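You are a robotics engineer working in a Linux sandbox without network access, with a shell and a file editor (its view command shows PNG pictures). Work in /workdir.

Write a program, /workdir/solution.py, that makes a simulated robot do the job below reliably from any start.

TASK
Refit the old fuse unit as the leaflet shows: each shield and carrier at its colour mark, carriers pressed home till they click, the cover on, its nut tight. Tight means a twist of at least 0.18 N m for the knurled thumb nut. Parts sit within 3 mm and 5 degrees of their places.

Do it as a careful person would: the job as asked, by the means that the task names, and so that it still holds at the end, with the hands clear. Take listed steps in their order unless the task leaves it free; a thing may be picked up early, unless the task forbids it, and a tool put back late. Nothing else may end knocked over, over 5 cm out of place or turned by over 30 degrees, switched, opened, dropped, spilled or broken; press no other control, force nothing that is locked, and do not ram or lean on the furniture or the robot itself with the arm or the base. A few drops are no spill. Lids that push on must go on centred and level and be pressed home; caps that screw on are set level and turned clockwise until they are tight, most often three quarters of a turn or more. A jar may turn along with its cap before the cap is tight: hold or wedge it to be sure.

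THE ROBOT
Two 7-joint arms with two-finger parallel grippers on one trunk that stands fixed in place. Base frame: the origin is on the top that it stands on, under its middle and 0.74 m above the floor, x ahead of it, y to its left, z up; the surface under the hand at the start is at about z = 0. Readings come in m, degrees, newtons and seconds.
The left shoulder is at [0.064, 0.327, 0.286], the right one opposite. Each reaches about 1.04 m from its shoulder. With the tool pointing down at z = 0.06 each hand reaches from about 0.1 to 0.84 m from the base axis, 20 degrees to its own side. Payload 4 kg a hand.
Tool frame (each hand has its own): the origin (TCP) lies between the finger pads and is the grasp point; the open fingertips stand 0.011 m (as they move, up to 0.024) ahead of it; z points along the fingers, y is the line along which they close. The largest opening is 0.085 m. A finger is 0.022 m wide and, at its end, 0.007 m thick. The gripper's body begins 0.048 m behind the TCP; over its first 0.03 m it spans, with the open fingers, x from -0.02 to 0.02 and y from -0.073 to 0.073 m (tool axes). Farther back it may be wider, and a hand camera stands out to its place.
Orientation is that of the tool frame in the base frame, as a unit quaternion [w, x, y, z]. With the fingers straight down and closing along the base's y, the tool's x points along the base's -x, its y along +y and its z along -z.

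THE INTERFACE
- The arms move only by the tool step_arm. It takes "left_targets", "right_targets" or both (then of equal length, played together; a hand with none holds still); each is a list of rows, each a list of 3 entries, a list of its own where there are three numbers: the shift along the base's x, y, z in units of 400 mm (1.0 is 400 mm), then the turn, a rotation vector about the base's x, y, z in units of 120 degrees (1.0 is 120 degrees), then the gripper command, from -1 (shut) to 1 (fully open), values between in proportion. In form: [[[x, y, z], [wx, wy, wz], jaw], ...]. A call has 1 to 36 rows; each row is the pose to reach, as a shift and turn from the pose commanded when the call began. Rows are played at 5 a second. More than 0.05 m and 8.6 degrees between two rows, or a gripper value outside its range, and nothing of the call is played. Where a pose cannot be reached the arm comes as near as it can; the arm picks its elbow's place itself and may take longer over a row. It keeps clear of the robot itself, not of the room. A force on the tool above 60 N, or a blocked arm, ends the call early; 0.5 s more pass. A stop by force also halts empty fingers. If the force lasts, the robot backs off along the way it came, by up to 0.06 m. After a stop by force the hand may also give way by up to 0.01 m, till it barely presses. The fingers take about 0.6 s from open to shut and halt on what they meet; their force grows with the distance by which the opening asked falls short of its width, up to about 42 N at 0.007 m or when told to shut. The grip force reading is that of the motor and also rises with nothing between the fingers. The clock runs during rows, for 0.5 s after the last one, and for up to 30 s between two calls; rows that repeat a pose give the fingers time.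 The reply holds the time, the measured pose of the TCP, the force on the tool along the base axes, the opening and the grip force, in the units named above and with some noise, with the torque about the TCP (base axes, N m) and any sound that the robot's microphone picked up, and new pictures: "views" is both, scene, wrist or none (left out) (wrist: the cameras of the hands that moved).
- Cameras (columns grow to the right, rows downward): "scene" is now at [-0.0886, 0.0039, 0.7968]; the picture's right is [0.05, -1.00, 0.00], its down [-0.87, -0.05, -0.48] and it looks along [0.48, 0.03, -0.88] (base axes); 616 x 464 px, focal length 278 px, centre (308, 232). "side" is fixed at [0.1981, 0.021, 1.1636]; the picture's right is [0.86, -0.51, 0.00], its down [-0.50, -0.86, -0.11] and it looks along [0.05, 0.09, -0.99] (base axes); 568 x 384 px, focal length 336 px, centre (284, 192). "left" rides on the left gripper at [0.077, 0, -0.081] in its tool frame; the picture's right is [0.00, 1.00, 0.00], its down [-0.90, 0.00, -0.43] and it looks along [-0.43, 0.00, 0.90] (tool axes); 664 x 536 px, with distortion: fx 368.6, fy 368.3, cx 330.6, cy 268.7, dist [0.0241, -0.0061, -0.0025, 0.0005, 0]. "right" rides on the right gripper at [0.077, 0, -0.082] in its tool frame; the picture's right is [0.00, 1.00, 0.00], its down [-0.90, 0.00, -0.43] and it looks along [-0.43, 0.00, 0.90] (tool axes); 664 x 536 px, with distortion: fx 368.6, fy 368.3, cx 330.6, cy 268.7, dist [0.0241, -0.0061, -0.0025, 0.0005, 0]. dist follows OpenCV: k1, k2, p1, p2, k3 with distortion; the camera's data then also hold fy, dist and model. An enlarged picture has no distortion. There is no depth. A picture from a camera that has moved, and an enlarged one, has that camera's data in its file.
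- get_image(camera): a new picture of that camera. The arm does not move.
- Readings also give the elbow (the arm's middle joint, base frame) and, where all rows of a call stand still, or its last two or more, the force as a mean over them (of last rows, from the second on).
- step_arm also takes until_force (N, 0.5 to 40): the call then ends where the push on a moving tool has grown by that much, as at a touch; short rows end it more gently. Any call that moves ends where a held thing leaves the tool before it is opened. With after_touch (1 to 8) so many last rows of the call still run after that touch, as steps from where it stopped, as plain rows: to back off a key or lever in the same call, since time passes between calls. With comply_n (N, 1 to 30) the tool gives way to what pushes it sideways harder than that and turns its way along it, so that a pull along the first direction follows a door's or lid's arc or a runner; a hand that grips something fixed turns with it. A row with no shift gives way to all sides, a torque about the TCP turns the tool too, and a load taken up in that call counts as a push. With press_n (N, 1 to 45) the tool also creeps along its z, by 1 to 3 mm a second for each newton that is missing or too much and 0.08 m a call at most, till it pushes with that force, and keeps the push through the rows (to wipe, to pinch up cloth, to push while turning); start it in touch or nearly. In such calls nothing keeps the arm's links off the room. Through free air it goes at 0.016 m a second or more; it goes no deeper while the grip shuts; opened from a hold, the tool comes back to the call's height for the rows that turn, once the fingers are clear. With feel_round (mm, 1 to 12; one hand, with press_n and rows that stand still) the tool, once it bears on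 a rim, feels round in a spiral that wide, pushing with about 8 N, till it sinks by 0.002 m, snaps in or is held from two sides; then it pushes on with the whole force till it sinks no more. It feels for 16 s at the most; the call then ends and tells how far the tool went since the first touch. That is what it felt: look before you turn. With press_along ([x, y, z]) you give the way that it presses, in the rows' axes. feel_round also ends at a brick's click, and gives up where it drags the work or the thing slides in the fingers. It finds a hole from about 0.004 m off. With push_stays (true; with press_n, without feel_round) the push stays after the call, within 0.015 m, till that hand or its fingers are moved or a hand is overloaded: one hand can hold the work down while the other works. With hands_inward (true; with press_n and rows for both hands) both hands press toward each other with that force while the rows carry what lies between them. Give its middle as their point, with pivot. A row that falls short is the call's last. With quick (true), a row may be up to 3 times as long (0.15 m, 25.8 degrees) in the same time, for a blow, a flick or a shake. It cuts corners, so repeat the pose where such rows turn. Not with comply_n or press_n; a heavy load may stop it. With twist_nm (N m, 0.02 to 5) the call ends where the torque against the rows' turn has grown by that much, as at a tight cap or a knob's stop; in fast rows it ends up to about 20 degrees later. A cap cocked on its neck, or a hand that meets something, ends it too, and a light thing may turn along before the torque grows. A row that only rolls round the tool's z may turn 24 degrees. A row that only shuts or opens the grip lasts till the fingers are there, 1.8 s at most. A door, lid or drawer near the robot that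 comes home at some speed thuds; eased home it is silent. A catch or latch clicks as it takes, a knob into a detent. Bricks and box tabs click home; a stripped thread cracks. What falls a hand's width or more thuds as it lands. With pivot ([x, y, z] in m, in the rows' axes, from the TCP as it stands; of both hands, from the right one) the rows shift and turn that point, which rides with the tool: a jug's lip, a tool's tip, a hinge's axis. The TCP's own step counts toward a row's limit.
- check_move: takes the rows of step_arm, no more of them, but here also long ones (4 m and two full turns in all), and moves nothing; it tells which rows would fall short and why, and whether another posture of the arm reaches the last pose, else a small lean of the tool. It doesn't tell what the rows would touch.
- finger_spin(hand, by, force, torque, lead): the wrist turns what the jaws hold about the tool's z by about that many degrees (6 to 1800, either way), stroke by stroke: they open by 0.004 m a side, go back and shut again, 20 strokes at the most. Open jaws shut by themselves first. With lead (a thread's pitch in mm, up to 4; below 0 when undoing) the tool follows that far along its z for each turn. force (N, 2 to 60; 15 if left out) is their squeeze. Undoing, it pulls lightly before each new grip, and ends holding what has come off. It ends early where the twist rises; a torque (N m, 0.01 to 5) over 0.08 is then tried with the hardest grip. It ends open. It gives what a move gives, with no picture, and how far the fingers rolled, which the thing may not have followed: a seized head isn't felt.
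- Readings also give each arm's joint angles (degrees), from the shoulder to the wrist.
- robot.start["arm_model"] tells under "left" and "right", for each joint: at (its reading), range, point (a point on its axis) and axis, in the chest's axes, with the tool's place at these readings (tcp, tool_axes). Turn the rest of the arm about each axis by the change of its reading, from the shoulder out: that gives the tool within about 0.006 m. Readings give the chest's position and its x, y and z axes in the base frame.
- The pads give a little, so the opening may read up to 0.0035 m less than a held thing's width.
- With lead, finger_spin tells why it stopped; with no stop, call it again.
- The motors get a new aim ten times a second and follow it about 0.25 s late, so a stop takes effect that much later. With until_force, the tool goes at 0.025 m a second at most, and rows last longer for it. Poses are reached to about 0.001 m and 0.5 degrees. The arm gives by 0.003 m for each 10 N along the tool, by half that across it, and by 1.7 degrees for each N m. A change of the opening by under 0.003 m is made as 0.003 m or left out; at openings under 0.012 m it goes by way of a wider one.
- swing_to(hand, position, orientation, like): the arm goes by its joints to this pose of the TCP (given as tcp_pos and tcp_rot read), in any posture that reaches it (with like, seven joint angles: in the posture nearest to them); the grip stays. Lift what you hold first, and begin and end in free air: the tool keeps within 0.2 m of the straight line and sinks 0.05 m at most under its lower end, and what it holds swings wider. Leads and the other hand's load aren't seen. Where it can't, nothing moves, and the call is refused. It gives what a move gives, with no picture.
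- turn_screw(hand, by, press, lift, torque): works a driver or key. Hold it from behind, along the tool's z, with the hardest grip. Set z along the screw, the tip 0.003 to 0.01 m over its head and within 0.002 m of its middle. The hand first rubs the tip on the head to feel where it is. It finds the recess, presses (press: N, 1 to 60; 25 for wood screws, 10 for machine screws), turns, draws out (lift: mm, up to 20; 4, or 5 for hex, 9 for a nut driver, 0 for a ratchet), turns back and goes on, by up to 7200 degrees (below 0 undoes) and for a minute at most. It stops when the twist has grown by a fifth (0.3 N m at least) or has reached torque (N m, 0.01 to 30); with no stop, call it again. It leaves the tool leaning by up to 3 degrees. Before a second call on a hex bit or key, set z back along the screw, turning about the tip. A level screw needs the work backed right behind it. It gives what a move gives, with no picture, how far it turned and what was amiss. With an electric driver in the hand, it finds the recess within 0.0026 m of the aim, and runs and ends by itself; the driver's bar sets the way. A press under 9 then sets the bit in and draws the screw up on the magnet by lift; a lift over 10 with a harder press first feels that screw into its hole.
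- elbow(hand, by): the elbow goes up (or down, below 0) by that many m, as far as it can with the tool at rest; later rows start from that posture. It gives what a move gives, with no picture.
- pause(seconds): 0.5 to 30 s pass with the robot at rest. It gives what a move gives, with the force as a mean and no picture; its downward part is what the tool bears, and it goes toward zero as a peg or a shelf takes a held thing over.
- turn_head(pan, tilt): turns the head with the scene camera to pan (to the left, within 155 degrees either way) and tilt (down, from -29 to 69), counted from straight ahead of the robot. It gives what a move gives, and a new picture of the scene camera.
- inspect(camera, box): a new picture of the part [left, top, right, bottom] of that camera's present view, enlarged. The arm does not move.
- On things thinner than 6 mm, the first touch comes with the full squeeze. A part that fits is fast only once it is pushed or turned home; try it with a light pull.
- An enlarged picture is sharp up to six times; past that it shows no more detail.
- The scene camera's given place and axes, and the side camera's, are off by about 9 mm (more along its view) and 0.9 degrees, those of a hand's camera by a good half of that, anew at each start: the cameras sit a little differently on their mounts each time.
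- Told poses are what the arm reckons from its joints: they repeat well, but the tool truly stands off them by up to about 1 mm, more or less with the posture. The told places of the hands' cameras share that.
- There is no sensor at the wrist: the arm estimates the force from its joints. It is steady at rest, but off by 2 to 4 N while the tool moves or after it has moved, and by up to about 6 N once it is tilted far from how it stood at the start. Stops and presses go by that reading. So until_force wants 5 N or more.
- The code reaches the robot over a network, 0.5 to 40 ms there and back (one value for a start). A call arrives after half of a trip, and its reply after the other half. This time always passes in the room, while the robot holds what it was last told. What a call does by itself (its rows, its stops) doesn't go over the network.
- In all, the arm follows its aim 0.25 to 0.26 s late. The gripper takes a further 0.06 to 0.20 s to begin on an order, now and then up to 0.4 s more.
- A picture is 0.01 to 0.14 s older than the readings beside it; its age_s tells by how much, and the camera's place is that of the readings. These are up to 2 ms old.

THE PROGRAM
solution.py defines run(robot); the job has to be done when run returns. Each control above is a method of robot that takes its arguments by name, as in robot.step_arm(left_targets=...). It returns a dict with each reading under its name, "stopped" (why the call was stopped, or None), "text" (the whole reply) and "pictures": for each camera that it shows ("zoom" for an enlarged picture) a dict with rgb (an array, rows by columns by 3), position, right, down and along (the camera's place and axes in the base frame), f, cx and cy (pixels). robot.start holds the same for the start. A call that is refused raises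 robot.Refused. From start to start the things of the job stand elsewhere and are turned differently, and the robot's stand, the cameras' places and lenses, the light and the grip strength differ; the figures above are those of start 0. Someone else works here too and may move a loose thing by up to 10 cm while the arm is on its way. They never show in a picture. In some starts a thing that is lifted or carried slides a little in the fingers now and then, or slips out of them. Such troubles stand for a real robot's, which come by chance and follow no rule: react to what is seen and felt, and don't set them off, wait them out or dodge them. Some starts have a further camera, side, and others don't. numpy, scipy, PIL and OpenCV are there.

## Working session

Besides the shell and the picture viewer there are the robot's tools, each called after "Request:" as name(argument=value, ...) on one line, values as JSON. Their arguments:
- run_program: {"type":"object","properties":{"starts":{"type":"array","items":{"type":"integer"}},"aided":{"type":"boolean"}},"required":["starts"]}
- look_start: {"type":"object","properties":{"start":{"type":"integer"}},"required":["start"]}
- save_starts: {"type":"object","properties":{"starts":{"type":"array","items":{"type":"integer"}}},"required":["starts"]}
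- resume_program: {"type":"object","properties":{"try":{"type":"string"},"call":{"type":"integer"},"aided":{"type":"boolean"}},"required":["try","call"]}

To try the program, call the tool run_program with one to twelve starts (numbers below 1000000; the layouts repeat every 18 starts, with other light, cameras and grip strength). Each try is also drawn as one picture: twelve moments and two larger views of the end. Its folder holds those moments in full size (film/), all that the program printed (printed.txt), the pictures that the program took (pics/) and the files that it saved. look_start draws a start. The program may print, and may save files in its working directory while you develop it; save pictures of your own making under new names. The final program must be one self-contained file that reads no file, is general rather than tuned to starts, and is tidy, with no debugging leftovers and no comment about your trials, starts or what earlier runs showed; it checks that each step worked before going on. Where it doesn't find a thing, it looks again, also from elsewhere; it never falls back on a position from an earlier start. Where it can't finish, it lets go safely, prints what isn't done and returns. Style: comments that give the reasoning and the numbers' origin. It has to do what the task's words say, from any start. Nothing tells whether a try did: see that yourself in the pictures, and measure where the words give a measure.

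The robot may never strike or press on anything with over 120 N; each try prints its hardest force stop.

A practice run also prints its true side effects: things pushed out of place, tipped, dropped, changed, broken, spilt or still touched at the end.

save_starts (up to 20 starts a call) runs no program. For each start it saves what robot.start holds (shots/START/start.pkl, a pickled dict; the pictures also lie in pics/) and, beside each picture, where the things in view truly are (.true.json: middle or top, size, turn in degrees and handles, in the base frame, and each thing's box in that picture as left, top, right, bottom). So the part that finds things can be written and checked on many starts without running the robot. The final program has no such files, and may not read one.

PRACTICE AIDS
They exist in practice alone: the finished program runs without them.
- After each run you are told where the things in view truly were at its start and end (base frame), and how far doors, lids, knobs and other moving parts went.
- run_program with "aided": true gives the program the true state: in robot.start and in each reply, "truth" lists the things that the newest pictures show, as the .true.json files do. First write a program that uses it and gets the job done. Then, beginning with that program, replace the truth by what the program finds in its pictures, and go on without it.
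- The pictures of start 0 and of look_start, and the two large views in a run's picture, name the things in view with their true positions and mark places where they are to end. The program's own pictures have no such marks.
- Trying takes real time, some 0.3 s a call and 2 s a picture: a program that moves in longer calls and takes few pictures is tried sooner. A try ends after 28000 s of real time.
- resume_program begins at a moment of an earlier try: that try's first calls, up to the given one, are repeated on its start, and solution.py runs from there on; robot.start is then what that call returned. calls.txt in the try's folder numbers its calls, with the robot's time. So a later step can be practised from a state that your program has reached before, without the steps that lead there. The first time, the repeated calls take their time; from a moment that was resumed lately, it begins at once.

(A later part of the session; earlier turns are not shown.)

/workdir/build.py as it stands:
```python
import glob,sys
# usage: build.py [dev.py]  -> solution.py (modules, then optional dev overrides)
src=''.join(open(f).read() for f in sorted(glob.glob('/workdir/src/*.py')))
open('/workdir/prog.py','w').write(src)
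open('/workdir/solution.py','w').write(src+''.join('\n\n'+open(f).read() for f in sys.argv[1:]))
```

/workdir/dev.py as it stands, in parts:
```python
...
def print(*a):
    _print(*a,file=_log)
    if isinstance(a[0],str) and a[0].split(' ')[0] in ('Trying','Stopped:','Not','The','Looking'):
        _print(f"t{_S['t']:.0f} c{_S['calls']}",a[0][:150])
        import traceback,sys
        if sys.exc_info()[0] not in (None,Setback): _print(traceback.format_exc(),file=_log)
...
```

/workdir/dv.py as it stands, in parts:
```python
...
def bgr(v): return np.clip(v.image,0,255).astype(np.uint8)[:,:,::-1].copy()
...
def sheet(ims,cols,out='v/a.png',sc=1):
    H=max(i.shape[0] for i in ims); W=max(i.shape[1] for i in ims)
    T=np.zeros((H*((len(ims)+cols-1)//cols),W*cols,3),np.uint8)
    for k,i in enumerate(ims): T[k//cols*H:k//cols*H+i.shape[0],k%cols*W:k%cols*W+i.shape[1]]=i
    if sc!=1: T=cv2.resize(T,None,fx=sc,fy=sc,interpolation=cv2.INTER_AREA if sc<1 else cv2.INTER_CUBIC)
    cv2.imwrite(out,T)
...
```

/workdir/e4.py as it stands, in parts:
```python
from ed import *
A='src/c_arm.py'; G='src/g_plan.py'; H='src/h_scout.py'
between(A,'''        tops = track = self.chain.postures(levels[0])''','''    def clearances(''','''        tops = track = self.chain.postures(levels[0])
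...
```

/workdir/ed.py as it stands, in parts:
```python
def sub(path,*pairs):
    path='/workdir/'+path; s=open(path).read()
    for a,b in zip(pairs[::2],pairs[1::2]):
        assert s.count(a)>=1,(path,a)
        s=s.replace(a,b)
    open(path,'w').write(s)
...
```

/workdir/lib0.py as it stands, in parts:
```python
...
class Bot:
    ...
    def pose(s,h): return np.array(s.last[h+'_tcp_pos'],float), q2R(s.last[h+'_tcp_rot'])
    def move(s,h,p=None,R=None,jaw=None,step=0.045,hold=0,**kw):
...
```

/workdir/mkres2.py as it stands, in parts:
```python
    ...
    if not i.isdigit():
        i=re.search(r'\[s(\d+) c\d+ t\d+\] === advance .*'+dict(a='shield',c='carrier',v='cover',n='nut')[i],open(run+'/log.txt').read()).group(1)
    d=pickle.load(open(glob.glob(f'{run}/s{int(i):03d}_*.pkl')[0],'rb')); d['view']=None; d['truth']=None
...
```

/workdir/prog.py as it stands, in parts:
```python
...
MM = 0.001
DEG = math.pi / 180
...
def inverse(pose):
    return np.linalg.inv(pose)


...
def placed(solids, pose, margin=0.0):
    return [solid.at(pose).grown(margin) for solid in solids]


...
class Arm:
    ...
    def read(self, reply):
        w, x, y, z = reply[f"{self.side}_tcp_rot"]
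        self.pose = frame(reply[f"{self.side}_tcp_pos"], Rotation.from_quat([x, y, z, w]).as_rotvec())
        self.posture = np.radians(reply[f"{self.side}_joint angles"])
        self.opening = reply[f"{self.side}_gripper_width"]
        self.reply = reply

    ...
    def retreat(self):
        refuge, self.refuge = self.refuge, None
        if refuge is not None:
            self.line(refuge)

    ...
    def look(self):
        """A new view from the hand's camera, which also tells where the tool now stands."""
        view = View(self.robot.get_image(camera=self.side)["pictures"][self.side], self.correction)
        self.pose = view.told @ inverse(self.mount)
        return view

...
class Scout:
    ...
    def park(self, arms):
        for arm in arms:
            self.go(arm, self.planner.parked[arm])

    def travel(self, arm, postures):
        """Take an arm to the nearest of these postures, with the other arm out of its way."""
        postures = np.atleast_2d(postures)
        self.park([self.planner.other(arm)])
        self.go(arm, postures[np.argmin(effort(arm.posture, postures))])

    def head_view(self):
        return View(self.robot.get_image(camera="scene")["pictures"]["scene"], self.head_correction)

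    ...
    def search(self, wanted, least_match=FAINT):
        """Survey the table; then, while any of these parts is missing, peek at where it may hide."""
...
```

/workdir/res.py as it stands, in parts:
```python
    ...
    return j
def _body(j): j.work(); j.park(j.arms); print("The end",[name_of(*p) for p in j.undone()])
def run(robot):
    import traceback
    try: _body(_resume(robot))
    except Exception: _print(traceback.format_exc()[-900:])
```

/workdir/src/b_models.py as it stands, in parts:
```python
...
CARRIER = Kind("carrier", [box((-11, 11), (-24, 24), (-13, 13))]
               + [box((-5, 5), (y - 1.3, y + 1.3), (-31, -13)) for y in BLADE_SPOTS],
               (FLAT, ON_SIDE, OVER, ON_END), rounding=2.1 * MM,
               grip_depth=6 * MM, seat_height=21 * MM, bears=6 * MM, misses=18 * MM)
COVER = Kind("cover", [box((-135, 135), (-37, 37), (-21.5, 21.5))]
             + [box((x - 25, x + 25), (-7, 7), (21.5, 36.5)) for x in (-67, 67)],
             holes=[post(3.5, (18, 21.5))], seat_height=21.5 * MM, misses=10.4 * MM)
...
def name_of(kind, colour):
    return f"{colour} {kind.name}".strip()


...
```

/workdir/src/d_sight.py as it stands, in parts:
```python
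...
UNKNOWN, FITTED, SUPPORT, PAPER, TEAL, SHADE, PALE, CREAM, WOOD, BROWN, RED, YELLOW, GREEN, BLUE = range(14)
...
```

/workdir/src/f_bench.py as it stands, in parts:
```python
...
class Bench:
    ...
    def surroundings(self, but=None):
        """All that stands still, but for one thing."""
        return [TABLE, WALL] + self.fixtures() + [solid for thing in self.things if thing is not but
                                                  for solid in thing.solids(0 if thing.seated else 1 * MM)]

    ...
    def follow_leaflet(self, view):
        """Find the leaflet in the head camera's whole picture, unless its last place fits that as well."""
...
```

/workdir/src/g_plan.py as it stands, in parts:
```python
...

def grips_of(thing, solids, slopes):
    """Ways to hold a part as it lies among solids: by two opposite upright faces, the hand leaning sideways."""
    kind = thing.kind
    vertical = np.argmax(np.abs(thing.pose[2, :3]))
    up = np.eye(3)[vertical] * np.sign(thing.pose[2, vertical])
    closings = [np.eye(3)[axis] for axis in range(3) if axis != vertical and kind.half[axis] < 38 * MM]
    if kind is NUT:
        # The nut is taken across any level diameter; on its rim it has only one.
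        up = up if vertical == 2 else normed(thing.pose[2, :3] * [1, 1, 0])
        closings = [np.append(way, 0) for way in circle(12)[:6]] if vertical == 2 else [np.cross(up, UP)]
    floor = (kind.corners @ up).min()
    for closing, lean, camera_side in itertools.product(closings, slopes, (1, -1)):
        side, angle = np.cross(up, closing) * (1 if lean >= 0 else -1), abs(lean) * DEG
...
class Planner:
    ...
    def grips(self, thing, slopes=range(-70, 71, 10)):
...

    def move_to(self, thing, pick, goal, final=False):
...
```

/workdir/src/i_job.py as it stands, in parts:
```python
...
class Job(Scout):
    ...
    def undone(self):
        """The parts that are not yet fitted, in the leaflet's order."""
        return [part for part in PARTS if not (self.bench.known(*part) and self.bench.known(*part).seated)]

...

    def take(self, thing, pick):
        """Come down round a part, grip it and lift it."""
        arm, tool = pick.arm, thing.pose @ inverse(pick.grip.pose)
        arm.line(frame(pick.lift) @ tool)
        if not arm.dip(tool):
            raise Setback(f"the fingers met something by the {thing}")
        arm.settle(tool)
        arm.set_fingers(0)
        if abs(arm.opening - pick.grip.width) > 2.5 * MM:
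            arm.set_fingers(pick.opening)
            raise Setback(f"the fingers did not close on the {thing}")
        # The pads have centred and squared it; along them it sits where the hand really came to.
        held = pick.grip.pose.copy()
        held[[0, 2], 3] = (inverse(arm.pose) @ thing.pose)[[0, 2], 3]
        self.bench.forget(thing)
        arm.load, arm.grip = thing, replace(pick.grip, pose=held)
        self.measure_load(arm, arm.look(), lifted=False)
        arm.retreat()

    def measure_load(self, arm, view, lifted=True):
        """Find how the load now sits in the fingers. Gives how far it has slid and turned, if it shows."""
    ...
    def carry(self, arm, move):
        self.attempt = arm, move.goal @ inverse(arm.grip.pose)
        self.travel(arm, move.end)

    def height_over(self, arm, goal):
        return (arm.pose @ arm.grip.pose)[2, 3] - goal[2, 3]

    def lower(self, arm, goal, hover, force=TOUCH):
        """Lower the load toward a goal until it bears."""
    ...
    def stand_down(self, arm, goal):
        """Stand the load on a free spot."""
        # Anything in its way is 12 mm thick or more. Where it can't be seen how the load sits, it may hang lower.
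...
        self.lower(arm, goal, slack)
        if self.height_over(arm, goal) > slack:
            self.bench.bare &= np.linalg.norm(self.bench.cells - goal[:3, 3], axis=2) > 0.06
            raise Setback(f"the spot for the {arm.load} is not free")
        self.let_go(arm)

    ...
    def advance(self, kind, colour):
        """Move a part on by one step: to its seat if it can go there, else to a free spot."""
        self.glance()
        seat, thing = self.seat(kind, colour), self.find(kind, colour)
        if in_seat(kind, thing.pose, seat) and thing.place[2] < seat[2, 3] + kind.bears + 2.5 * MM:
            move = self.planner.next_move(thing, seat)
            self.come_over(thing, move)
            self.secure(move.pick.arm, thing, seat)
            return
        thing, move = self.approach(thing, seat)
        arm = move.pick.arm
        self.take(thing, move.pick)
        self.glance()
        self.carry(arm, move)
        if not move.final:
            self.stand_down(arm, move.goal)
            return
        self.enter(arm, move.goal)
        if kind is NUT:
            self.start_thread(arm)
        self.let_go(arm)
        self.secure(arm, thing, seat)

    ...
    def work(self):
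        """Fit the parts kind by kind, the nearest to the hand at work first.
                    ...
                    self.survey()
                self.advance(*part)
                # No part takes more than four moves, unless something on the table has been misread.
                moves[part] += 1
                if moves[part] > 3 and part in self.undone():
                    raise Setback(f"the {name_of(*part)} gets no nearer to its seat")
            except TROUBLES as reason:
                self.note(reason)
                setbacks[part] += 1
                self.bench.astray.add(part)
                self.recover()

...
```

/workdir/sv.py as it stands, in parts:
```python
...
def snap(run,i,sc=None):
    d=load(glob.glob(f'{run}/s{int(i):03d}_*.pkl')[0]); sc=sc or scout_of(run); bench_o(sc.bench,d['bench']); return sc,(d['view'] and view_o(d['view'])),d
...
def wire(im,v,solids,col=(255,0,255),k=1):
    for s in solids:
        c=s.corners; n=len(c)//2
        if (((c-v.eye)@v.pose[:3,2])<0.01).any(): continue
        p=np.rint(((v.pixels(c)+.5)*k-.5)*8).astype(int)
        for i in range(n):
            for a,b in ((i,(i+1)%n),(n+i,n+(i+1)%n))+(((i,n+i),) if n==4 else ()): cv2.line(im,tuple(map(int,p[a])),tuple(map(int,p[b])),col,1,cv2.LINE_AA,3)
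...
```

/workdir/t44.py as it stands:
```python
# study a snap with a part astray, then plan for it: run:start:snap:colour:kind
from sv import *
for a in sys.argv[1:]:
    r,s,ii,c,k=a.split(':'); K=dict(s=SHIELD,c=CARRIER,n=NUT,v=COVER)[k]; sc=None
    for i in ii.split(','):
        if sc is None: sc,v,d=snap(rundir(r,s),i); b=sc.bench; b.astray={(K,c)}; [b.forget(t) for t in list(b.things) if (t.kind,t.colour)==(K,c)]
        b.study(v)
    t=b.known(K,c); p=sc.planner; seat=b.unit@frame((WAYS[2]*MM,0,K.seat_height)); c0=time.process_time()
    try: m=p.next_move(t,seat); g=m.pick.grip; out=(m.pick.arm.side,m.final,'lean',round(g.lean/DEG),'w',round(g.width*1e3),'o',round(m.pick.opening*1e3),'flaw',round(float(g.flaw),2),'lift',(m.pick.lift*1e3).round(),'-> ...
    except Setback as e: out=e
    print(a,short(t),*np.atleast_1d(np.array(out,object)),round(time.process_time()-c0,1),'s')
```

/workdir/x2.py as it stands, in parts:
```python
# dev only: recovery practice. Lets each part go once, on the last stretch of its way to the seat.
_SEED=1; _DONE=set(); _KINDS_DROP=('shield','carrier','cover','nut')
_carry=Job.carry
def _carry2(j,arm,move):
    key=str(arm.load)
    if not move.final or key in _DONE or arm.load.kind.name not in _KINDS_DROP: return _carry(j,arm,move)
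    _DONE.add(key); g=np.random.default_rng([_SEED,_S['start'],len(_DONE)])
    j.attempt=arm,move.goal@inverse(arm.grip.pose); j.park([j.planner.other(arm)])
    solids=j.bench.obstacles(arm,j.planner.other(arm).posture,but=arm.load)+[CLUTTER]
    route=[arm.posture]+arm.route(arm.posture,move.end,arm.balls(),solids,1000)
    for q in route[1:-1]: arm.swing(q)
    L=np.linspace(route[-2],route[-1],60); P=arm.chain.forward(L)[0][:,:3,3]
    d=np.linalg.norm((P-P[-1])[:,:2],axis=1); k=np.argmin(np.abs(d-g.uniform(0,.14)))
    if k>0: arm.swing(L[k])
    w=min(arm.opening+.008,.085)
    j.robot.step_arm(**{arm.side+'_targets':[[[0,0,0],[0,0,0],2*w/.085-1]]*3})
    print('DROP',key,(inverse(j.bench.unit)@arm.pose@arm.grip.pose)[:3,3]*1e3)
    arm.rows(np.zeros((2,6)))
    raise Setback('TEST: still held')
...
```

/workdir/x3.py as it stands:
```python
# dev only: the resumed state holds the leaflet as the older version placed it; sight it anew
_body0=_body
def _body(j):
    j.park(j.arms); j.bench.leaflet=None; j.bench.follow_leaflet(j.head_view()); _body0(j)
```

```bash
cd /workdir && export OMP_NUM_THREADS=1 OPENBLAS_NUM_THREADS=1 && python3 - <<'E'
from ed import *
sub('src/g_plan.py','''def grips_of(thing, solids, slopes):
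    """Ways to hold a part as it lies among solids: by two opposite upright faces, the hand leaning sideways."""
    kind = thing.kind
    vertical = np.argmax(np.abs(thing.pose[2, :3]))
''','''def grips_of(thing, vertical, solids, slopes):
    """Ways to hold a part that lies among solids, by two opposite faces along its most `vertical` axis.

    The hand may lean sideways by any of the slopes, in degrees.
    """
    kind = thing.kind
''','''        return grips_of(thing, self.bench.surroundings(but=thing), slopes)
''','''        # A part that leans far has more than one axis that may pass for vertical.
        for vertical in np.flatnonzero(np.abs(thing.pose[2, :3]) > 0.5):
            yield from grips_of(thing, vertical, self.bench.surroundings(but=thing), slopes)
''')
E
python3 build.py; python3 t44.py 39:32:88:yellow:c; sed -i 's/^_SEED=1/_SEED=1/' x2.py; python3 build.py snap.py dev.py res.py x2.py x3.py
```

```text
39:32:88:yellow:c yw.caE42(369,-16,25|0.87) left False lean 28 w 26 o 34 flaw 0.65 lift [-1.  1. 80.] -> 1 5.3 s
```

```bash
cd /workdir && export OMP_NUM_THREADS=1 OPENBLAS_NUM_THREADS=1 && python3 - <<'E'
s=open('x2.py').read()
s=s.replace("_DONE=set()","_DONE=[]; _TIMES=2").replace("key in _DONE or","_DONE.count(key)>=_TIMES or").replace("_DONE.add(key)","_DONE.append(key)")
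s=s[:s.index("def _body(j):")]+'''def _body(j):
    # one part at a time, of the kinds that this practice is about
    j.park(j.arms); j.bench.leaflet=None; j.bench.follow_leaflet(j.head_view())
    und=j.undone; first=und()[0][0]
    for part in [p for p in und() if p[0] is first or first is COVER]:
        j.undone=lambda: [p for p in und() if p==part]
        j.work()
        if j.undone(): print("Not done",name_of(*part)) if 0 else print("Not done: "+name_of(*part))
    print("The end, drops "+str(len(_DONE)))
'''
s=s.replace('''print("Not done",name_of(*part)) if 0 else ''','')
open('x4.py','w').write(s)
E
python3 build.py snap.py dev.py res.py x4.py
```

```text
(no output)
```

Request:
resume_program(try="runs/028_start32", call=262, aided=true)

```text
start 32: the program ran to its end; ended at 3114 s after 1486 calls; force stops 0; side effects: none; picture: runs/040_start32/film.png
truly, at the start (base frame, m): fuse shield middle [0.158, 0.332, 0.006], turned 44.0 degrees; fuse shield middle [0.365, 0.576, 0.006], turned 132.0 degrees; fuse shield middle [0.198, 0.452, 0.006], turned 34.0 degrees; fuse shield middle [0.301, 0.388, 0.006], turned -23.0 degrees; fuse shield middle [0.263, 0.566, 0.006], turned -91.0 degrees; fuse shield middle [0.371, 0.493, 0.006], turned -87.0 degrees; fuse cover middle [0.507, 0.493, 0.029], turned 103.0 degrees; fuse carrier middle [0.389, -0.135, 0.026], turned -76.0 degrees; fuse carrier middle [0.154, 0.003, 0.011], turned -120.0 degrees; fuse carrier middle [0.402, -0.187, 0.026], turned -76.0 degrees; fuse carrier middle [0.054, -0.115, 0.011], turned -71.0 degrees; fuse carrier middle [0.086, -0.221, 0.011], turned 46.0 degrees; fuse carrier middle [0.376, -0.084, 0.026], turned -76.0 degrees; knurled thumb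 nut middle [0.251, -0.322, 0.008], turned -27.0 degrees; fuse unit leaflet middle [0.599, 0.06, 0.133], turned -79.0 degrees; carrier holder middle [0.35, -0.146, 0.011], turned -76.0 degrees
truly, at the end (base frame, m): fuse shield middle [0.295, 0.283, 0.044], turned 90.0 degrees; fuse shield middle [0.295, 0.241, 0.044], turned 90.0 degrees; fuse shield middle [0.295, 0.198, 0.044], turned 90.0 degrees; fuse shield middle [0.295, 0.151, 0.044], turned -90.0 degrees; fuse shield middle [0.295, 0.109, 0.044], turned 90.0 degrees; fuse shield middle [0.295, 0.066, 0.044], turned -90.0 degrees; fuse cover middle [0.508, 0.494, 0.029], turned 104.0 degrees; fuse carrier middle [0.295, 0.283, 0.054], turned -90.0 degrees; fuse carrier middle [0.295, 0.242, 0.054], turned 90.0 degrees; fuse carrier middle [0.295, 0.198, 0.054], turned 90.0 degrees; fuse carrier middle [0.295, 0.152, 0.054], turned -90.0 degrees; fuse carrier middle [0.295, 0.108, 0.054], turned -90.0 degrees; fuse carrier middle [0.295, 0.066, 0.054], turned -90.0 degrees; knurled thumb nut middle [0.251, -0.322, 0.008], turned -27.0 degrees; carrier holder middle [0.349, -0.146, 0.011], turned -76.0 degrees; fuse unit leaflet middle [0.602, 0.06, 0.133], turned -79.0 degrees
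t719 c162 Trying again: the white carrier gets no nearer to its seat
t1002 c328 Trying again: the grey carrier gets no nearer to its seat
t1114 c388 Trying again: the grey carrier gets no nearer to its seat
t1423 c564 Trying again: the red carrier gets no nearer to its seat
t1529 c624 Trying again: the red carrier gets no nearer to its seat
t1632 c656 Trying again: the red carrier gets no nearer to its seat
t1740 c688 Trying again: the red carrier gets no nearer to its seat
t1843 c720 Trying again: the red carrier gets no nearer to its seat
t1948 c754 Trying again: the red carrier gets no nearer to its seat
t2232 c924 Trying again: the green carrier gets no nearer to its seat
t2286 c960 Trying again: the green carrier gets no nearer to its seat
t2391 c1023 Trying again: the green carrier gets no nearer to its seat
t2445 c1057 Trying again: the green carrier gets no nearer to its seat
t2776 c1261 Trying again: the blue carrier gets no nearer to its seat
t3114 c1480 The end, drops 12
```

```bash
cd /workdir && grep -E "DROP|   plan |Trying|quiet|NO PLAN" runs/040_start32/log.txt | sed 's/^ *//' | awk '{k=$0; sub(/\([^)]*\)/,"",k); sub(/ [0-9.]*s$/,"",k)} k!=p{print} {p=k}' | grep -v quiet | cut -c1-110 | sed 's/Trying again: //' | awk '/gy\.|grey|rd\.|red|gn\.|green/'
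```

```text
plan gy.caS(81,-228,11|0.80) left stage [ 180. -140.   11.] lean 30 w48 o70 flaw0.0 2.6s
plan gy.caS(180,-140,11|0.86) right stage [ 380. -340.   31.] lean 50 w48 o70 flaw0.0 1.0s
plan gy.caF(380,-340,31|0.78) right FINAL lean 0 w48 o70 flaw0.0 0.1s
DROP grey carrier [108.3  38.7  98.2]
plan gy.caO(399,17,13|0.53) right stage [ 500. -340.   24.] lean 40 w22 o30 flaw0.0 1.2s
plan gy.caE(501,-340,24|0.63) right stage [ 620. -300.   31.] lean 40 w22 o44 flaw0.0 0.6s
the grey carrier gets no nearer to its seat
plan gy.caF(620,-300,32|0.75) right FINAL lean 0 w48 o70 flaw0.0 0.5s
DROP grey carrier [143.2  78.5 111.9]
plan gy.caS(464,-35,11|0.87) left stage [340. 460.  31.] lean 40 w48 o70 flaw0.0 8.5s
the grey carrier gets no nearer to its seat
plan gy.caF(340,460,31|0.89) left FINAL lean 0 w48 o70 flaw0.0 0.1s
plan rd.caS(159,11,11|0.85) left stage [ 180. -140.   31.] lean 40 w48 o62 flaw0.0 0.8s
plan rd.caF(180,-140,31|0.86) left FINAL lean 0 w48 o70 flaw0.0 0.2s
plan rd.caS(181,-81,11|0.92) left stage [ 180. -220.   31.] lean 40 w48 o70 flaw0.0 0.8s
plan rd.caF(180,-220,31|0.87) left FINAL lean 0 w48 o70 flaw0.0 0.1s
plan rd.caS(178,-162,11|0.92) left stage [140. -20.  31.] lean 50 w48 o70 flaw0.0 1.7s
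plan rd.caF(141,-20,32|0.93) left FINAL lean 0 w48 o70 flaw0.0 0.2s
plan rd.caF(141,-19,31|0.90) left FINAL lean 0 w48 o70 flaw0.7 0.2s
DROP red carrier [ 19.7 -10.   94.7]
plan rd.caS(454,26,11|0.64) left stage [340. 460.  31.] lean 50 w48 o70 flaw0.0 1.0s
the red carrier gets no nearer to its seat
plan rd.caF(337,461,31|0.73) left FINAL lean 0 w48 o70 flaw0.0 0.1s
DROP red carrier [-112.1   28.9   94.4]
plan rd.caS(644,317,11|0.97) left stage [660. 460.  11.] lean 30 w26 o48 flaw0.7 0.5s
the red carrier gets no nearer to its seat
plan rd.caS(660,463,11|0.92) left stage [340. 500.  11.] lean 0 w48 o70 flaw0.0 43.2s
the red carrier gets no nearer to its seat
plan rd.caS(340,501,11|0.88) left stage [340. 620.  11.] lean 0 w48 o70 flaw0.0 54.0s
the red carrier gets no nearer to its seat
plan rd.caS(341,620,12|0.97) left stage [340. 460.  11.] lean 0 w48 o70 flaw0.0 53.7s
the red carrier gets no nearer to its seat
plan rd.caS(338,460,11|0.79) left stage [420. 100.  31.] lean 60 w48 o70 flaw0.0 24.8s
the red carrier gets no nearer to its seat
plan rd.caF(420,100,32|0.99) right FINAL lean 0 w48 o70 flaw0.0 0.2s
plan gn.caS(52,-108,11|0.97) left stage [ 180. -180.   11.] lean 0 w48 o70 flaw0.0 0.6s
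plan gn.caS(180,-180,11|0.88) left stage [ 220. -260.   31.] lean 30 w48 o70 flaw0.0 1.4s
plan gn.caS(181,-181,11|0.84) left stage [ 220. -260.   31.] lean 40 w48 o70 flaw0.0 0.6s
plan gn.caF(220,-260,31|0.84) left FINAL lean 0 w48 o70 flaw0.0 0.1s
plan gn.caS(219,-196,11|0.87) left stage [ 140. -100.   31.] lean 50 w48 o70 flaw0.0 1.5s
plan gn.caF(140,-100,32|0.91) left FINAL lean 0 w48 o70 flaw0.0 0.2s
DROP green carrier [79.  -8.9 97.3]
plan gn.caS(483,-29,11|0.73) left stage [ 180. -180.   11.] lean 0 w48 o70 flaw0.0 1.2s
the green carrier gets no nearer to its seat
plan gn.caS(181,-179,11|1.00) right stage [ 380. -340.   31.] lean 50 w48 o70 flaw0.0 0.7s
the green carrier gets no nearer to its seat
plan gn.caF(380,-340,31|0.96) right FINAL lean 0 w48 o70 flaw0.0 0.1s
DROP green carrier [85.4 57.2 98.4]
plan gn.caO(482,57,13|0.76) right stage [ 500. -340.   11.] lean 50 w48 o70 flaw1.6 1.9s
the green carrier gets no nearer to its seat
plan gn.caS(504,-338,11|1.00) right stage [ 660. -300.   31.] lean 40 w48 o70 flaw0.0 1.1s
plan gn.caS(500,-339,11|0.78) right stage [ 620. -300.   31.] lean 40 w48 o70 flaw0.0 0.8s
the green carrier gets no nearer to its seat
plan gn.caF(624,-293,31|0.91) right FINAL lean 0 w48 o70 flaw0.0 0.3s
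```

```bash
cd /workdir && cat > t45.py <<'E'
# what became of carriers stood upright on the table
import re,glob,sys,numpy as np
for run in sorted(g for a in sys.argv[1:] for g in glob.glob(f'/workdir/runs/{int(a):03d}_start*')):
    L=open(run+'/log.txt').read().split('\n'); out=[]
    for i,l in enumerate(L):
        if 'let go' not in l: continue
        pl=next(x for x in L[i::-1] if '   plan' in x); m=re.search(r'plan (\w+\.ca).* (\w+) stage \[(.*)\] lean (\d+)',pl)
        if not m: continue
        g=np.array(m[3].split(),float)
        if abs(g[2]-31)>1: continue
        low=next(x for x in L[i::-1] if 'lower gap' in x)
        s=next((re.search(re.escape(m[1])+r'(\w+)\((-?\d+),(-?\d+)',x) for x in L[i:] if 'study' in x and m[1] in x),None)
        if s:
            d=np.array([s[2],s[3]],float)-g[:2]
            out.append(f"{m[2][0]}{m[4]}:{s[1]}"+(f"{d}" if np.abs(d).max()>6 else ''))
            if s[1]!='F': out.append('<'+low.strip()[6:85]+'>')
    print(run[-11:],*out)
E
python3 t45.py 27 28 39 40 | cut -c1-420
```

```text
027_start18 l50:F
027_start19 r50:F r50:F r50:F r50:F
027_start20 r0:F l40:S[ 52. -31.] <gap -0.8 off [-1.   0.3 -0.8] [ 0.1 -0.3 -0.1] F [-2.6  0.5  8.3] t 515.8> l40:S[ -2. -58.] <gap -0.4 off [ 0.1 -0.5 -0.4] [ 0.1 -0.4 -0.1] F [-4.  -1.2  7.8] t 562.9> l50:F r50:F r50:F
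027_start21 r50:F r50:F
027_start22 r50:F l50:F l0:F
027_start23 r50:F r50:F r50:F
027_start24 l50:F l50:F r50:F r50:F
027_start25 l50:F r50:F r50:F r50:F
027_start26 l50:F l50:F l50:F
027_start27 l50:F l20:F
027_start28 l10:F r30:F r50:F r40:F
027_start29 r50:S[-54.   1.] <gap -1.2 off [ 0.4 -0.  -1.2] [-0.1 -0.7 -0.2] F [-1.1  1.   6.6] t 551.6> r50:F r50:F
028_start30 r50:F l50:F r50:F
028_start31 r40:F r50:F r50:F
028_start32 l40:S[-3. 56.] <gap -0.3 off [-0.5 -0.7 -0.3] [ 0.  -0.4 -0.1] F [-1.2  2.5  8.3] t 455.7> r50:F l40:F l50:F
028_start33 r50:F r40:F r50:F
028_start34 l50:F l50:F r40:S[58.  3.] <gap -0.2 off [-0.6 -0.4 -0.2] [-0.1 -0.4 -0.1] F [0.5 0.2 7.3] t 904.9> r50:F l10:F r10:F r20:F
028_start35 r50:F l50:F r40:F r50:F
028_start36 l50:F l30:F r50:F
028_start37 r50:F r50:F r50:F r50:F
028_start38 r0:F l40:F r50:S[-31. -52.] <gap -0.3 off [-0.5 -0.1 -0.3] [ 0.1 -0.3  0. ] F [ 1.2 -0.7  7.3] t 698.9> r50:F r40:S[46. 28.] <gap -0.4 off [-1.1  0.  -0.4] [ 0.2 -0.2 -0. ] F [0.6 0.9 9.2] t 838.8> r50:F r50:F
028_start39 r50:F r10:F r40:F
028_start40 l50:F l20:F
028_start41 r50:F r50:F r50:F
039_start32 l50:F l40:S[-1. 52.] <gap -0.3 off [ 0.3 -0.1 -0.3] [-0.1 -0.4 -0. ] F [-0.1  1.8  8.5] t 629.7> r40:F l30:F l40:F l40:S[ 31. -51.] <gap -0.4 off [-0.3 -0.4 -0.4] [-0.2 -0.6  0.1] F [-0.8 -2.5  7.4] t 1540.7> l40:F r50:F
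040_start32 r50:F l50:F r50:F r40:F l40:F l40:S[ 1. 59.] <gap -0.3 off [-0.5  0.2 -0.3] [ 0.4 -0.5 -0.4] F [-0.9  0.7  7.6] t 1219.6> l40:S[-2. 58.] <gap 0.1 off [-0.2 -0.2  0.1] [-0.  -0.5 -0.4] F [-1.3  2.4  7.7] t 1276.9> l50:F l50:F l60:F12 <gap 0.5 off [-0.2 -0.1  0.5] [-0.1 -0.2  0.2] F [-1.7 -1.6  7.9] t 1944.5> l40:S[-1. 64.] <gap 0.2 off [-0.2 -0.   0.2] [ 0.1 -0.4 -0.1] F [-1.1  3.4  8.7] t 2107.3> l50:F r5
```

```bash
cd /workdir && awk '$2>1205 && $2<1232' runs/040_start32/calls.txt; cat > x5.py <<'E'
def run(robot):
    rep=robot.start
    def show(tag,rep):
        im=robot.get_image(camera='left'); T=[t for t in im['truth'] if 'carrier' in t['name'] and abs(t['centre'][0]-.18)<.04 and abs(t['centre'][1]+.12)<.08]
        print(tag,np.round(rep['left_tcp_pos'],4),rep['left_gripper_width'],rep['left_ft_force'],[(t['centre'],t['yaw'],t['tilt']) for t in T])
    rep=robot.pause(seconds=.5); show('held',rep)
    row=lambda z,w:[[0,0,z/.4],[0,0,0],2*w/.085-1]
    rep=robot.step_arm(left_targets=[row(0,.056)]*2); show('open',rep)
    rep=robot.pause(seconds=.5); show('wait',rep)
    for k in range(3):
        rep=robot.step_arm(left_targets=[row(.02,.056)]*2); show('up',rep)
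E
python3 build.py x5.py
```

```text
705 1205.9 s swing_to
706 1209.5 s swing_to
707 1209.5 s get_image
708 1210.5 s step_arm
709 1214.2 s step_arm
710 1215.1 s step_arm
711 1216.0 s step_arm
712 1217.0 s step_arm
713 1218.3 s step_arm
714 1219.6 s step_arm
715 1221.1 s step_arm
716 1222.6 s step_arm
717 1222.6 s get_image
718 1224.2 s step_arm
719 1228.4 s swing_to
720 1231.0 s swing_to
```

Request:
resume_program(try="runs/040_start32", call=714, aided=true)

```text
start 32: the program ran to its end; ended at 1227 s after 12 calls; force stops 0; side effects: none; picture: runs/041_start32/film.png
truly, at the start (base frame, m): fuse shield middle [0.158, 0.332, 0.006], turned 44.0 degrees; fuse shield middle [0.365, 0.576, 0.006], turned 132.0 degrees; fuse shield middle [0.198, 0.452, 0.006], turned 34.0 degrees; fuse shield middle [0.301, 0.388, 0.006], turned -23.0 degrees; fuse shield middle [0.263, 0.566, 0.006], turned -91.0 degrees; fuse shield middle [0.371, 0.493, 0.006], turned -87.0 degrees; fuse cover middle [0.507, 0.493, 0.029], turned 103.0 degrees; fuse carrier middle [0.389, -0.135, 0.026], turned -76.0 degrees; fuse carrier middle [0.154, 0.003, 0.011], turned -120.0 degrees; fuse carrier middle [0.402, -0.187, 0.026], turned -76.0 degrees; fuse carrier middle [0.054, -0.115, 0.011], turned -71.0 degrees; fuse carrier middle [0.086, -0.221, 0.011], turned 46.0 degrees; fuse carrier middle [0.376, -0.084, 0.026], turned -76.0 degrees; knurled thumb nut middle [0.251, -0.322, 0.008], turned -27.0 degrees; fuse unit leaflet middle [0.599, 0.06, 0.133], turned -79.0 degrees; carrier holder middle [0.35, -0.146, 0.011], turned -76.0 degrees
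truly, at the end (base frame, m): fuse shield middle [0.295, 0.282, 0.044], turned 90.0 degrees; fuse shield middle [0.295, 0.241, 0.044], turned 90.0 degrees; fuse shield middle [0.295, 0.199, 0.044], turned 89.0 degrees; fuse shield middle [0.295, 0.151, 0.044], turned -90.0 degrees; fuse shield middle [0.295, 0.109, 0.044], turned 90.0 degrees; fuse shield middle [0.295, 0.067, 0.044], turned -90.0 degrees; fuse cover middle [0.508, 0.494, 0.029], turned 104.0 degrees; fuse carrier middle [0.295, 0.283, 0.054], turned -90.0 degrees; fuse carrier middle [0.18, -0.093, 0.011], turned 93.0 degrees; fuse carrier middle [0.402, -0.187, 0.026], turned -76.0 degrees; fuse carrier middle [0.054, -0.115, 0.011], turned -71.0 degrees; fuse carrier middle [0.479, 0.019, 0.022], turned -11.0 degrees; fuse carrier middle [0.376, -0.084, 0.026], turned -76.0 degrees; knurled thumb nut middle [0.251, -0.322, 0.008], turned -27.0 degrees; carrier holder middle [0.349, -0.146, 0.011], turned -76.0 degrees; fuse unit leaflet middle [0.599, 0.06, 0.133], turned -79.0 degrees
held [ 0.1799 -0.1233  0.0374] 0.0481 [-2.0, 0.3, 8.0] [([0.18, -0.141, 0.022], 90.0, 7)]
open [ 0.1799 -0.1232  0.0373] 0.057 [-1.5, -0.2, 3.8] [([0.18, -0.093, 0.011], 93.0, 90)]
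wait [ 0.1799 -0.1232  0.0374] 0.057 [-1.8, -0.4, 3.8] [([0.18, -0.093, 0.011], 93.0, 90)]
up [ 0.1801 -0.1231  0.0548] 0.057 [-2.1, 0.1, 0.0] [([0.18, -0.093, 0.011], 93.0, 90)]
up [ 0.1809 -0.1247  0.0747] 0.057 [-1.0, 0.5, 0.7] [([0.18, -0.093, 0.011], 93.0, 90)]
up [ 0.1808 -0.1246  0.0746] 0.057 [-0.8, 0.4, 0.9] [([0.18, -0.093, 0.011], 93.0, 90)]
```

```bash
cd /workdir && export OMP_NUM_THREADS=1 OPENBLAS_NUM_THREADS=1 && cat > t46.py <<'E'
# true tilt of a carrier over its put-down spot, against the estimate
from sv import *
import re
ims=[]
for run in sorted(g for a in sys.argv[1:] for g in glob.glob(f'/workdir/runs/{int(a):03d}_start*')):
    L=open(run+'/log.txt').read().split('\n')
    for i,l in enumerate(L):
        if 'let go' not in l: continue
        pl=next(x for x in L[i::-1] if '   plan' in x); m=re.search(r'plan (\w+\.ca).* (\w+) stage \[(.*)\] lean (\d+)',pl)
        if not m or abs(float(m[3].split()[2])-31)>1: continue
        ld=next(x for x in L[i::-1] if '  load' in x); tk=next(x for x in L[i::-1] if '  taken' in x); k=re.match(r'\[s(\d+)',ld)[1]
        s=next((re.search(re.escape(m[1])+r'(\w+)\(',x) for x in L[i:] if 'study' in x and m[1] in x),None)
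        sc,v,d=snap(run,k); a=next(a for a in sc.arms if a.load); P=a.pose@a.grip.pose
        T=min(d['truth'],key=lambda t:np.linalg.norm(np.array(t['centre'])-P[:3,3]))
        f=lambda x:x[x.index('shift')+6:x.index(' w ')]
        print(k,m[2][0]+m[4],s and s[1],'true tilt',T['tilt'],'est',round(math.degrees(math.acos(P[2,2]))),'cam z',a.pose[2,0].round(1),'|',f(tk),'|',f(ld))
        if s and s[1]=='S' and len(ims)<4: im=bgr(v); wire(im,v,placed(CARRIER.solids,P)); ims.append(im[100:,130:530])
sheet(ims,4)
E
python3 t46.py 40
```

```text
18 r50 F true tilt 1 est 0 cam z -0.6 | [ 0.  -0.9 -0.2] [ 0.1 -0.5 -0.1] share 0.73 3 | [-0.2  0.5  0.8] [ 0.2  2.1 -0.2] share 0.74 3
50 l50 F true tilt 0 est 1 cam z -0.6 | [0.3 0.1 0.1] [0.  0.9 0. ] share 0.73 3 | [-0.1  0.1 -0.1] [-0. -1.  0.] share 0.84 3
76 r50 F true tilt 0 est 1 cam z -0.6 | [-0.4  0.  -0.6] [-0.1 -1.   0.1] share 0.7 3 | [ 0.1 -0.2  0.5] [ 0.3  2.6 -0.2] share 0.8 3
94 r40 F true tilt 0 est 0 cam z -0.8 | [-0.4 -0.5  0.2] [ 0.  -0.5 -0. ] share 0.81 3 | [ 0.8  0.  -1.9] [ 0.  -0.6 -0. ] share 0.82 3
120 l40 F true tilt 0 est 4 cam z -0.8 | [ 0.5  0.1 -0.1] [0.1 4.1 0. ] share 0.76 3 | [-0.1  0.1  0.1] [ 0.1  1.7 -0. ] share 0.85 3
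140 l40 S true tilt 0 est 5 cam z -0.8 | [ 0.6  0.1 -0.1] [0.  4.7 0. ] share 0.76 3 | [-0.1  0.1  0.2] [-0.   1.6  0. ] share 0.79 3
147 l40 S true tilt 0 est 4 cam z -0.8 | [ 1.3  0.2 -0.1] [-0.   4.3  0. ] share 0.74 3 | [-0.   0.2  0.2] [-0.1  2.   0. ] share 0.83 3
154 l50 F true tilt 1 est 1 cam z -0.6 | [ 0.1  0.2 -0. ] [-0.  -0.9  0. ] share 0.83 3 | [ 0.1  0.  -0.1] [-0.   0.2  0.1] share 0.88 3
166 l50 F true tilt 0 est 1 cam z -0.6 | [-0.4  0.1 -0.1] [-0.  -0.8  0. ] share 0.77 3 | [ 0.2 -0.  -0.3] [-0.   0.8  0.1] share 0.86 3
245 l60 F12 true tilt 0 est 0 cam z -0.5 | [-0.1  0.2 -0.1] [0.  0.1 0. ] share 0.77 3 | [ 0. -0. -0.] [-0.  -0.3  0.1] share 0.88 3
271 l40 S true tilt 0 est 5 cam z -0.8 | [-0.1  0.2 -0.2] [ 0.1  4.7 -0. ] share 0.76 3 | [0. 0. 0.] [0.  1.5 0. ] share 0.87 3
278 l50 F true tilt 0 est 2 cam z -0.6 | [ 1.5  0.  -0.1] [-0.1  2.6  0.1] share 0.7 3 | [-0.1  0.1 -0.2] [ 0.1 -2.4 -0.1] share 0.84 3
303 r50 F true tilt 0 est 1 cam z -0.6 | [-1.  -0.  -0.4] [ 0. -1. -0.] share 0.66 3 | [ 0.1 -0.2  0.1] [ 0.1  2.3 -0.1] share 0.81 3
342 r40 F true tilt 0 est 5 cam z -0.8 | [ 0.9 -0.3 -0. ] [-0.1  4.9  0.1] share 0.7 3 | [ 0.3  0.3 -0.6] [-0.   0.5 -0. ] share 0.74 3
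374 r40 F true tilt 0 est 4 cam z -0.8 | [ 0.5 -0.3 -0.1] [ 0.   3.8 -0. ] share 0.64 3 | [ 0.4  0.2 -0.8] [-0.   1.3 -0. ] share 0.74 3
406 l50 F true tilt 1 est 3 cam z -0.6 | [ 0.2 -0.   0.1] [-0.1  2.9  0.1] share 0.74 3 | [-0.1 -0.1 -0.6] [ 0.1 -2.6 -0. ] share 0.88 3
432 r50 F true tilt 0 est 1 cam z -0.6 | [-0.4 -0.3 -0.3] [ 0.  -0.6 -0.1] share 0.96 3 | [ 0.1 -0.  -0.2] [ 0.   0.6 -0. ] share 0.94 3
464 l50 F true tilt 1 est 0 cam z -0.6 | [-0.2  0.3  0.2] [0.1 0.2 0. ] share 1.0 3 | [ 0.1 -0.1 -0.2] [0.1 0.6 0.1] share 0.96 3
```

View /workdir/v/a.png

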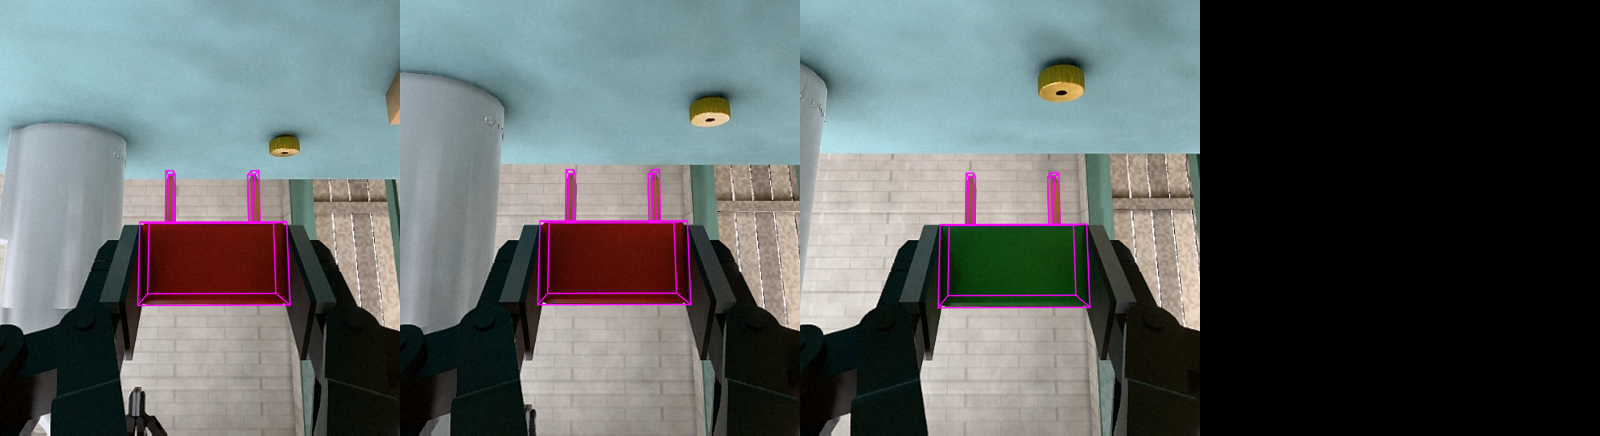

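```bash
cd /workdir && export OMP_NUM_THREADS=1 OPENBLAS_NUM_THREADS=1 && python3 - <<'E'
from ed import *
sub('src/i_job.py',
'''    def take(self, thing, pick):
        """Come down round a part, grip it and lift it."""
        arm, tool = pick.arm, thing.pose @ inverse(pick.grip.pose)
''','''    def take(self, thing, move):
        """Come down round a part, grip it and lift it."""
        pick = move.pick
        arm, tool = pick.arm, thing.pose @ inverse(pick.grip.pose)
''',
'''        self.measure_load(arm, arm.look(), lifted=False)
        arm.retreat()''','''        if move.final:
            self.measure_load(arm, arm.look(), lifted=False)
        arm.retreat()''',
'self.take(thing, move.pick)','self.take(thing, move)',
'''        self.attempt = arm, move.goal @ inverse(arm.grip.pose)
        self.travel(arm, move.end)
''','''        try:
            self.travel(arm, move.end)
        finally:
            # A load that slips out on the way says nothing against its goal.
            self.attempt = arm.load and (arm, move.goal @ inverse(arm.grip.pose))
''',
'''        # Anything in its way is 12 mm thick or more. Where it can't be seen how the load sits, it may hang lower.
        slack = 8 * MM if self.measure_load(arm, arm.look())[0] < math.inf else 20 * MM
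''','''        grip, (slid, turned) = arm.grip, self.measure_load(arm, arm.look())
        # Seen square on, a part's tilt may be misread by 6 degrees, enough to topple a carrier off its blades.
        if slid < 3 * MM and turned < 8 * DEG:
            arm.grip = grip
        # Anything in its way is 12 mm thick or more. Where it can't be seen how the load sits, it may hang lower.
        slack = 8 * MM if slid < math.inf else 20 * MM
''',
'''                setbacks[part] += 1
''','''                moves[part], setbacks[part] = 0, setbacks[part] + 1
''')
sub('x4.py',"j.attempt=arm,move.goal@inverse(arm.grip.pose); j.park","j.attempt=None; j.park","_SEED=1","_SEED=2")
E
python3 build.py snap.py dev.py res.py x4.py
```

```text
(no output)
```

Request:
resume_program(try="runs/028_start33", call=218, aided=true)

```text
start 33: the program ran to its end; ended at 2685 s after 1347 calls; force stops 0; side effects: none; picture: runs/042_start33/film.png
truly, at the start (base frame, m): fuse shield middle [0.147, -0.155, 0.006], turned 136.0 degrees; fuse shield middle [0.327, 0.154, 0.006], turned 164.0 degrees; fuse shield middle [0.158, -0.048, 0.006], turned -103.0 degrees; fuse shield middle [0.259, 0.031, 0.006], turned -175.0 degrees; fuse shield middle [0.23, 0.105, 0.006], turned -103.0 degrees; fuse shield middle [0.315, 0.062, 0.006], turned -90.0 degrees; fuse cover middle [0.496, 0.086, 0.029], turned 144.0 degrees; fuse carrier middle [0.346, -0.558, 0.026], turned -90.0 degrees; fuse carrier middle [0.234, -0.502, 0.026], turned 81.0 degrees; fuse carrier middle [0.453, -0.639, 0.011], turned 36.0 degrees; fuse carrier middle [0.124, -0.57, 0.011], turned -143.0 degrees; fuse carrier middle [0.317, -0.659, 0.011], turned -93.0 degrees; fuse carrier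 middle [0.346, -0.505, 0.026], turned -90.0 degrees; knurled thumb nut middle [0.373, -0.759, 0.008], turned -39.0 degrees; carrier holder middle [0.305, -0.558, 0.011], turned -90.0 degrees; fuse unit leaflet middle [0.536, -0.338, 0.133], turned -78.0 degrees
truly, at the end (base frame, m): fuse shield middle [0.295, -0.116, 0.044], turned 90.0 degrees; fuse shield middle [0.295, -0.159, 0.044], turned 90.0 degrees; fuse shield middle [0.295, -0.201, 0.044], turned -90.0 degrees; fuse shield middle [0.295, -0.249, 0.044], turned 90.0 degrees; fuse shield middle [0.295, -0.291, 0.044], turned -90.0 degrees; fuse shield middle [0.295, -0.333, 0.044], turned -90.0 degrees; fuse cover middle [0.496, 0.086, 0.029], turned 144.0 degrees; fuse carrier middle [0.295, -0.116, 0.054], turned 90.0 degrees; fuse carrier middle [0.295, -0.16, 0.054], turned -90.0 degrees; fuse carrier middle [0.295, -0.202, 0.054], turned 90.0 degrees; fuse carrier middle [0.295, -0.249, 0.054], turned -90.0 degrees; fuse carrier middle [0.295, -0.292, 0.054], turned 90.0 degrees; fuse carrier middle [0.295, -0.332, 0.054], turned -90.0 degrees; knurled thumb nut middle [0.373, -0.759, 0.008], turned -39.0 degrees; fuse unit leaflet middle [0.542, -0.338, 0.133], turned -80.0 degrees; carrier holder middle [0.304, -0.558, 0.011], turned -90.0 degrees
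t2686 c1341 The end, drops 12
```

```bash
cd /workdir && python3 t45.py 42 | cut -c1-400; grep -A8 "DROP" runs/042_start33/log.txt | grep -E "DROP|   plan" | cut -c1-110 | head -40
```

```text
042_start33 l50:F r50:F r40:F r50:F r50:F l50:F l40:F r50:F r50:F r50:F r50:F r50:F l25:F[ 9. 13.] l50:F l50:F l50:F
DROP white carrier [-44.9  55.1  97.2]
   plan we.caS(392,-228,11|0.91) right stage [220. 100.  11.] lean 20 w48 o70 flaw1.6 0.4s
   plan we.caS(393,-229,11|0.97) right stage [220. 100.  11.] lean 20 w48 o70 flaw1.6 0.4s
DROP white carrier [-111.     1.7   99.7]
DROP grey carrier [ 80.5  10.1 100.3]
   plan gy.caS(403,-317,11|0.81) right stage [220. 100.  11.] lean 30 w26 o34 flaw0.7 0.7s
   plan gy.caS(403,-317,11|0.75) right stage [220. 100.  11.] lean 0 w26 o48 flaw0.0 0.7s
DROP grey carrier [-25.8  75.3 110.4]
DROP red carrier [63.3 38.1 90.6]
   plan rd.caS(398,-231,11|0.90) left stage [220. 100.  11.] lean 20 w48 o70 flaw1.6 0.5s
   plan rd.caS(396,-230,11|0.88) left stage [220. 100.  11.] lean 20 w48 o70 flaw1.0 0.5s
DROP red carrier [-193.9   43.3   92.1]
DROP green carrier [121.5  35.5 123.2]
DROP green carrier [-26.   38.  105.7]
DROP blue carrier [ 16.7  92.7 133.6]
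   plan be.caS(405,-295,11|0.97) right stage [220. 100.  11.] lean 20 w26 o34 flaw0.7 0.9s
   plan be.caS(405,-295,11|0.88) right stage [220. 100.  11.] lean 0 w26 o40 flaw0.0 1.3s
DROP blue carrier [-29.9   4.6 101.9]
DROP yellow carrier [148.5  25.8  95.8]
   plan yw.caO(379,-315,13|0.68) right stage [220. 100.  13.] lean 0 w48 o70 flaw0.0 2.3s
   plan yw.caO(378,-315,13|0.72) right stage [220. 100.  13.] lean 0 w48 o70 flaw0.0 0.7s
DROP yellow carrier [-13.2  60.7  96.5]
```

```bash
cd /workdir && cp -r src src_042
```

```text
(no output)
```

Request:
resume_program(try="runs/028_start34", call=765, aided=true)

```text
start 34: the program ran to its end; ended at 2478 s after 649 calls; force stops 0; side effects: none; picture: runs/043_start34/film.png
truly, at the start (base frame, m): fuse shield middle [0.118, 0.169, 0.006], turned -130.0 degrees; fuse shield middle [0.253, 0.44, 0.006], turned 112.0 degrees; fuse shield middle [0.047, 0.249, 0.006], turned -77.0 degrees; fuse shield middle [0.374, 0.173, 0.006], turned -160.0 degrees; fuse shield middle [0.152, 0.359, 0.006], turned 19.0 degrees; fuse shield middle [0.226, 0.214, 0.006], turned -107.0 degrees; fuse cover middle [0.489, 0.267, 0.029], turned -74.0 degrees; fuse carrier middle [0.418, -0.315, 0.011], turned -177.0 degrees; fuse carrier middle [0.15, -0.246, 0.011], turned -17.0 degrees; fuse carrier middle [0.421, -0.395, 0.011], turned -86.0 degrees; fuse carrier middle [0.264, -0.358, 0.026], turned -90.0 degrees; fuse carrier middle [0.264, -0.411, 0.026], turned -90.0 degrees; fuse carrier middle [0.409, -0.131, 0.011], turned -155.0 degrees; knurled thumb nut middle [0.277, -0.513, 0.008], turned 107.0 degrees; fuse unit leaflet middle [0.565, -0.112, 0.133], turned -90.0 degrees; carrier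 holder middle [0.305, -0.358, 0.011], turned -90.0 degrees
truly, at the end (base frame, m): fuse shield middle [0.295, 0.083, 0.044], turned -90.0 degrees; fuse shield middle [0.295, 0.04, 0.044], turned 90.0 degrees; fuse shield middle [0.295, -0.001, 0.044], turned -90.0 degrees; fuse shield middle [0.295, -0.05, 0.044], turned 90.0 degrees; fuse shield middle [0.295, -0.091, 0.044], turned -91.0 degrees; fuse shield middle [0.295, -0.134, 0.044], turned -90.0 degrees; fuse cover middle [0.477, 0.097, 0.029], turned -92.0 degrees; fuse carrier middle [0.295, 0.084, 0.054], turned 90.0 degrees; fuse carrier middle [0.295, 0.04, 0.054], turned 90.0 degrees; fuse carrier middle [0.295, 0.0, 0.054], turned -90.0 degrees; fuse carrier middle [0.295, -0.05, 0.054], turned -90.0 degrees; fuse carrier middle [0.295, -0.09, 0.054], turned -91.0 degrees; fuse carrier middle [0.295, -0.134, 0.054], turned -90.0 degrees; knurled thumb nut middle [0.295, -0.025, 0.093], turned -96.0 degrees; fuse unit leaflet middle [0.602, -0.121, 0.133], turned -99.0 degrees; carrier holder middle [0.305, -0.358, 0.011], turned -90.0 degrees
t1374 c56 Trying again: the cover is nowhere to be seen
t1445 c103 Trying again: the cover is nowhere to be seen
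t1502 c145 Trying again: the cover is nowhere to be seen
t1566 c188 Trying again: the cover is nowhere to be seen
t1627 c229 Trying again: the cover is nowhere to be seen
t1684 c271 Trying again: the cover is nowhere to be seen
t1739 c312 Trying again: the cover is nowhere to be seen
t1799 c355 Trying again: the cover is nowhere to be seen
t1799 c355 Not done: cover
t1979 c463 Trying again: the fingers met something by the nut
t2008 c482 Trying again: the fingers met something by the nut
t2040 c500 Trying again: the fingers met something by the nut
t2086 c520 Trying again: the fingers met something by the nut
t2478 c649 The end, drops 3
```

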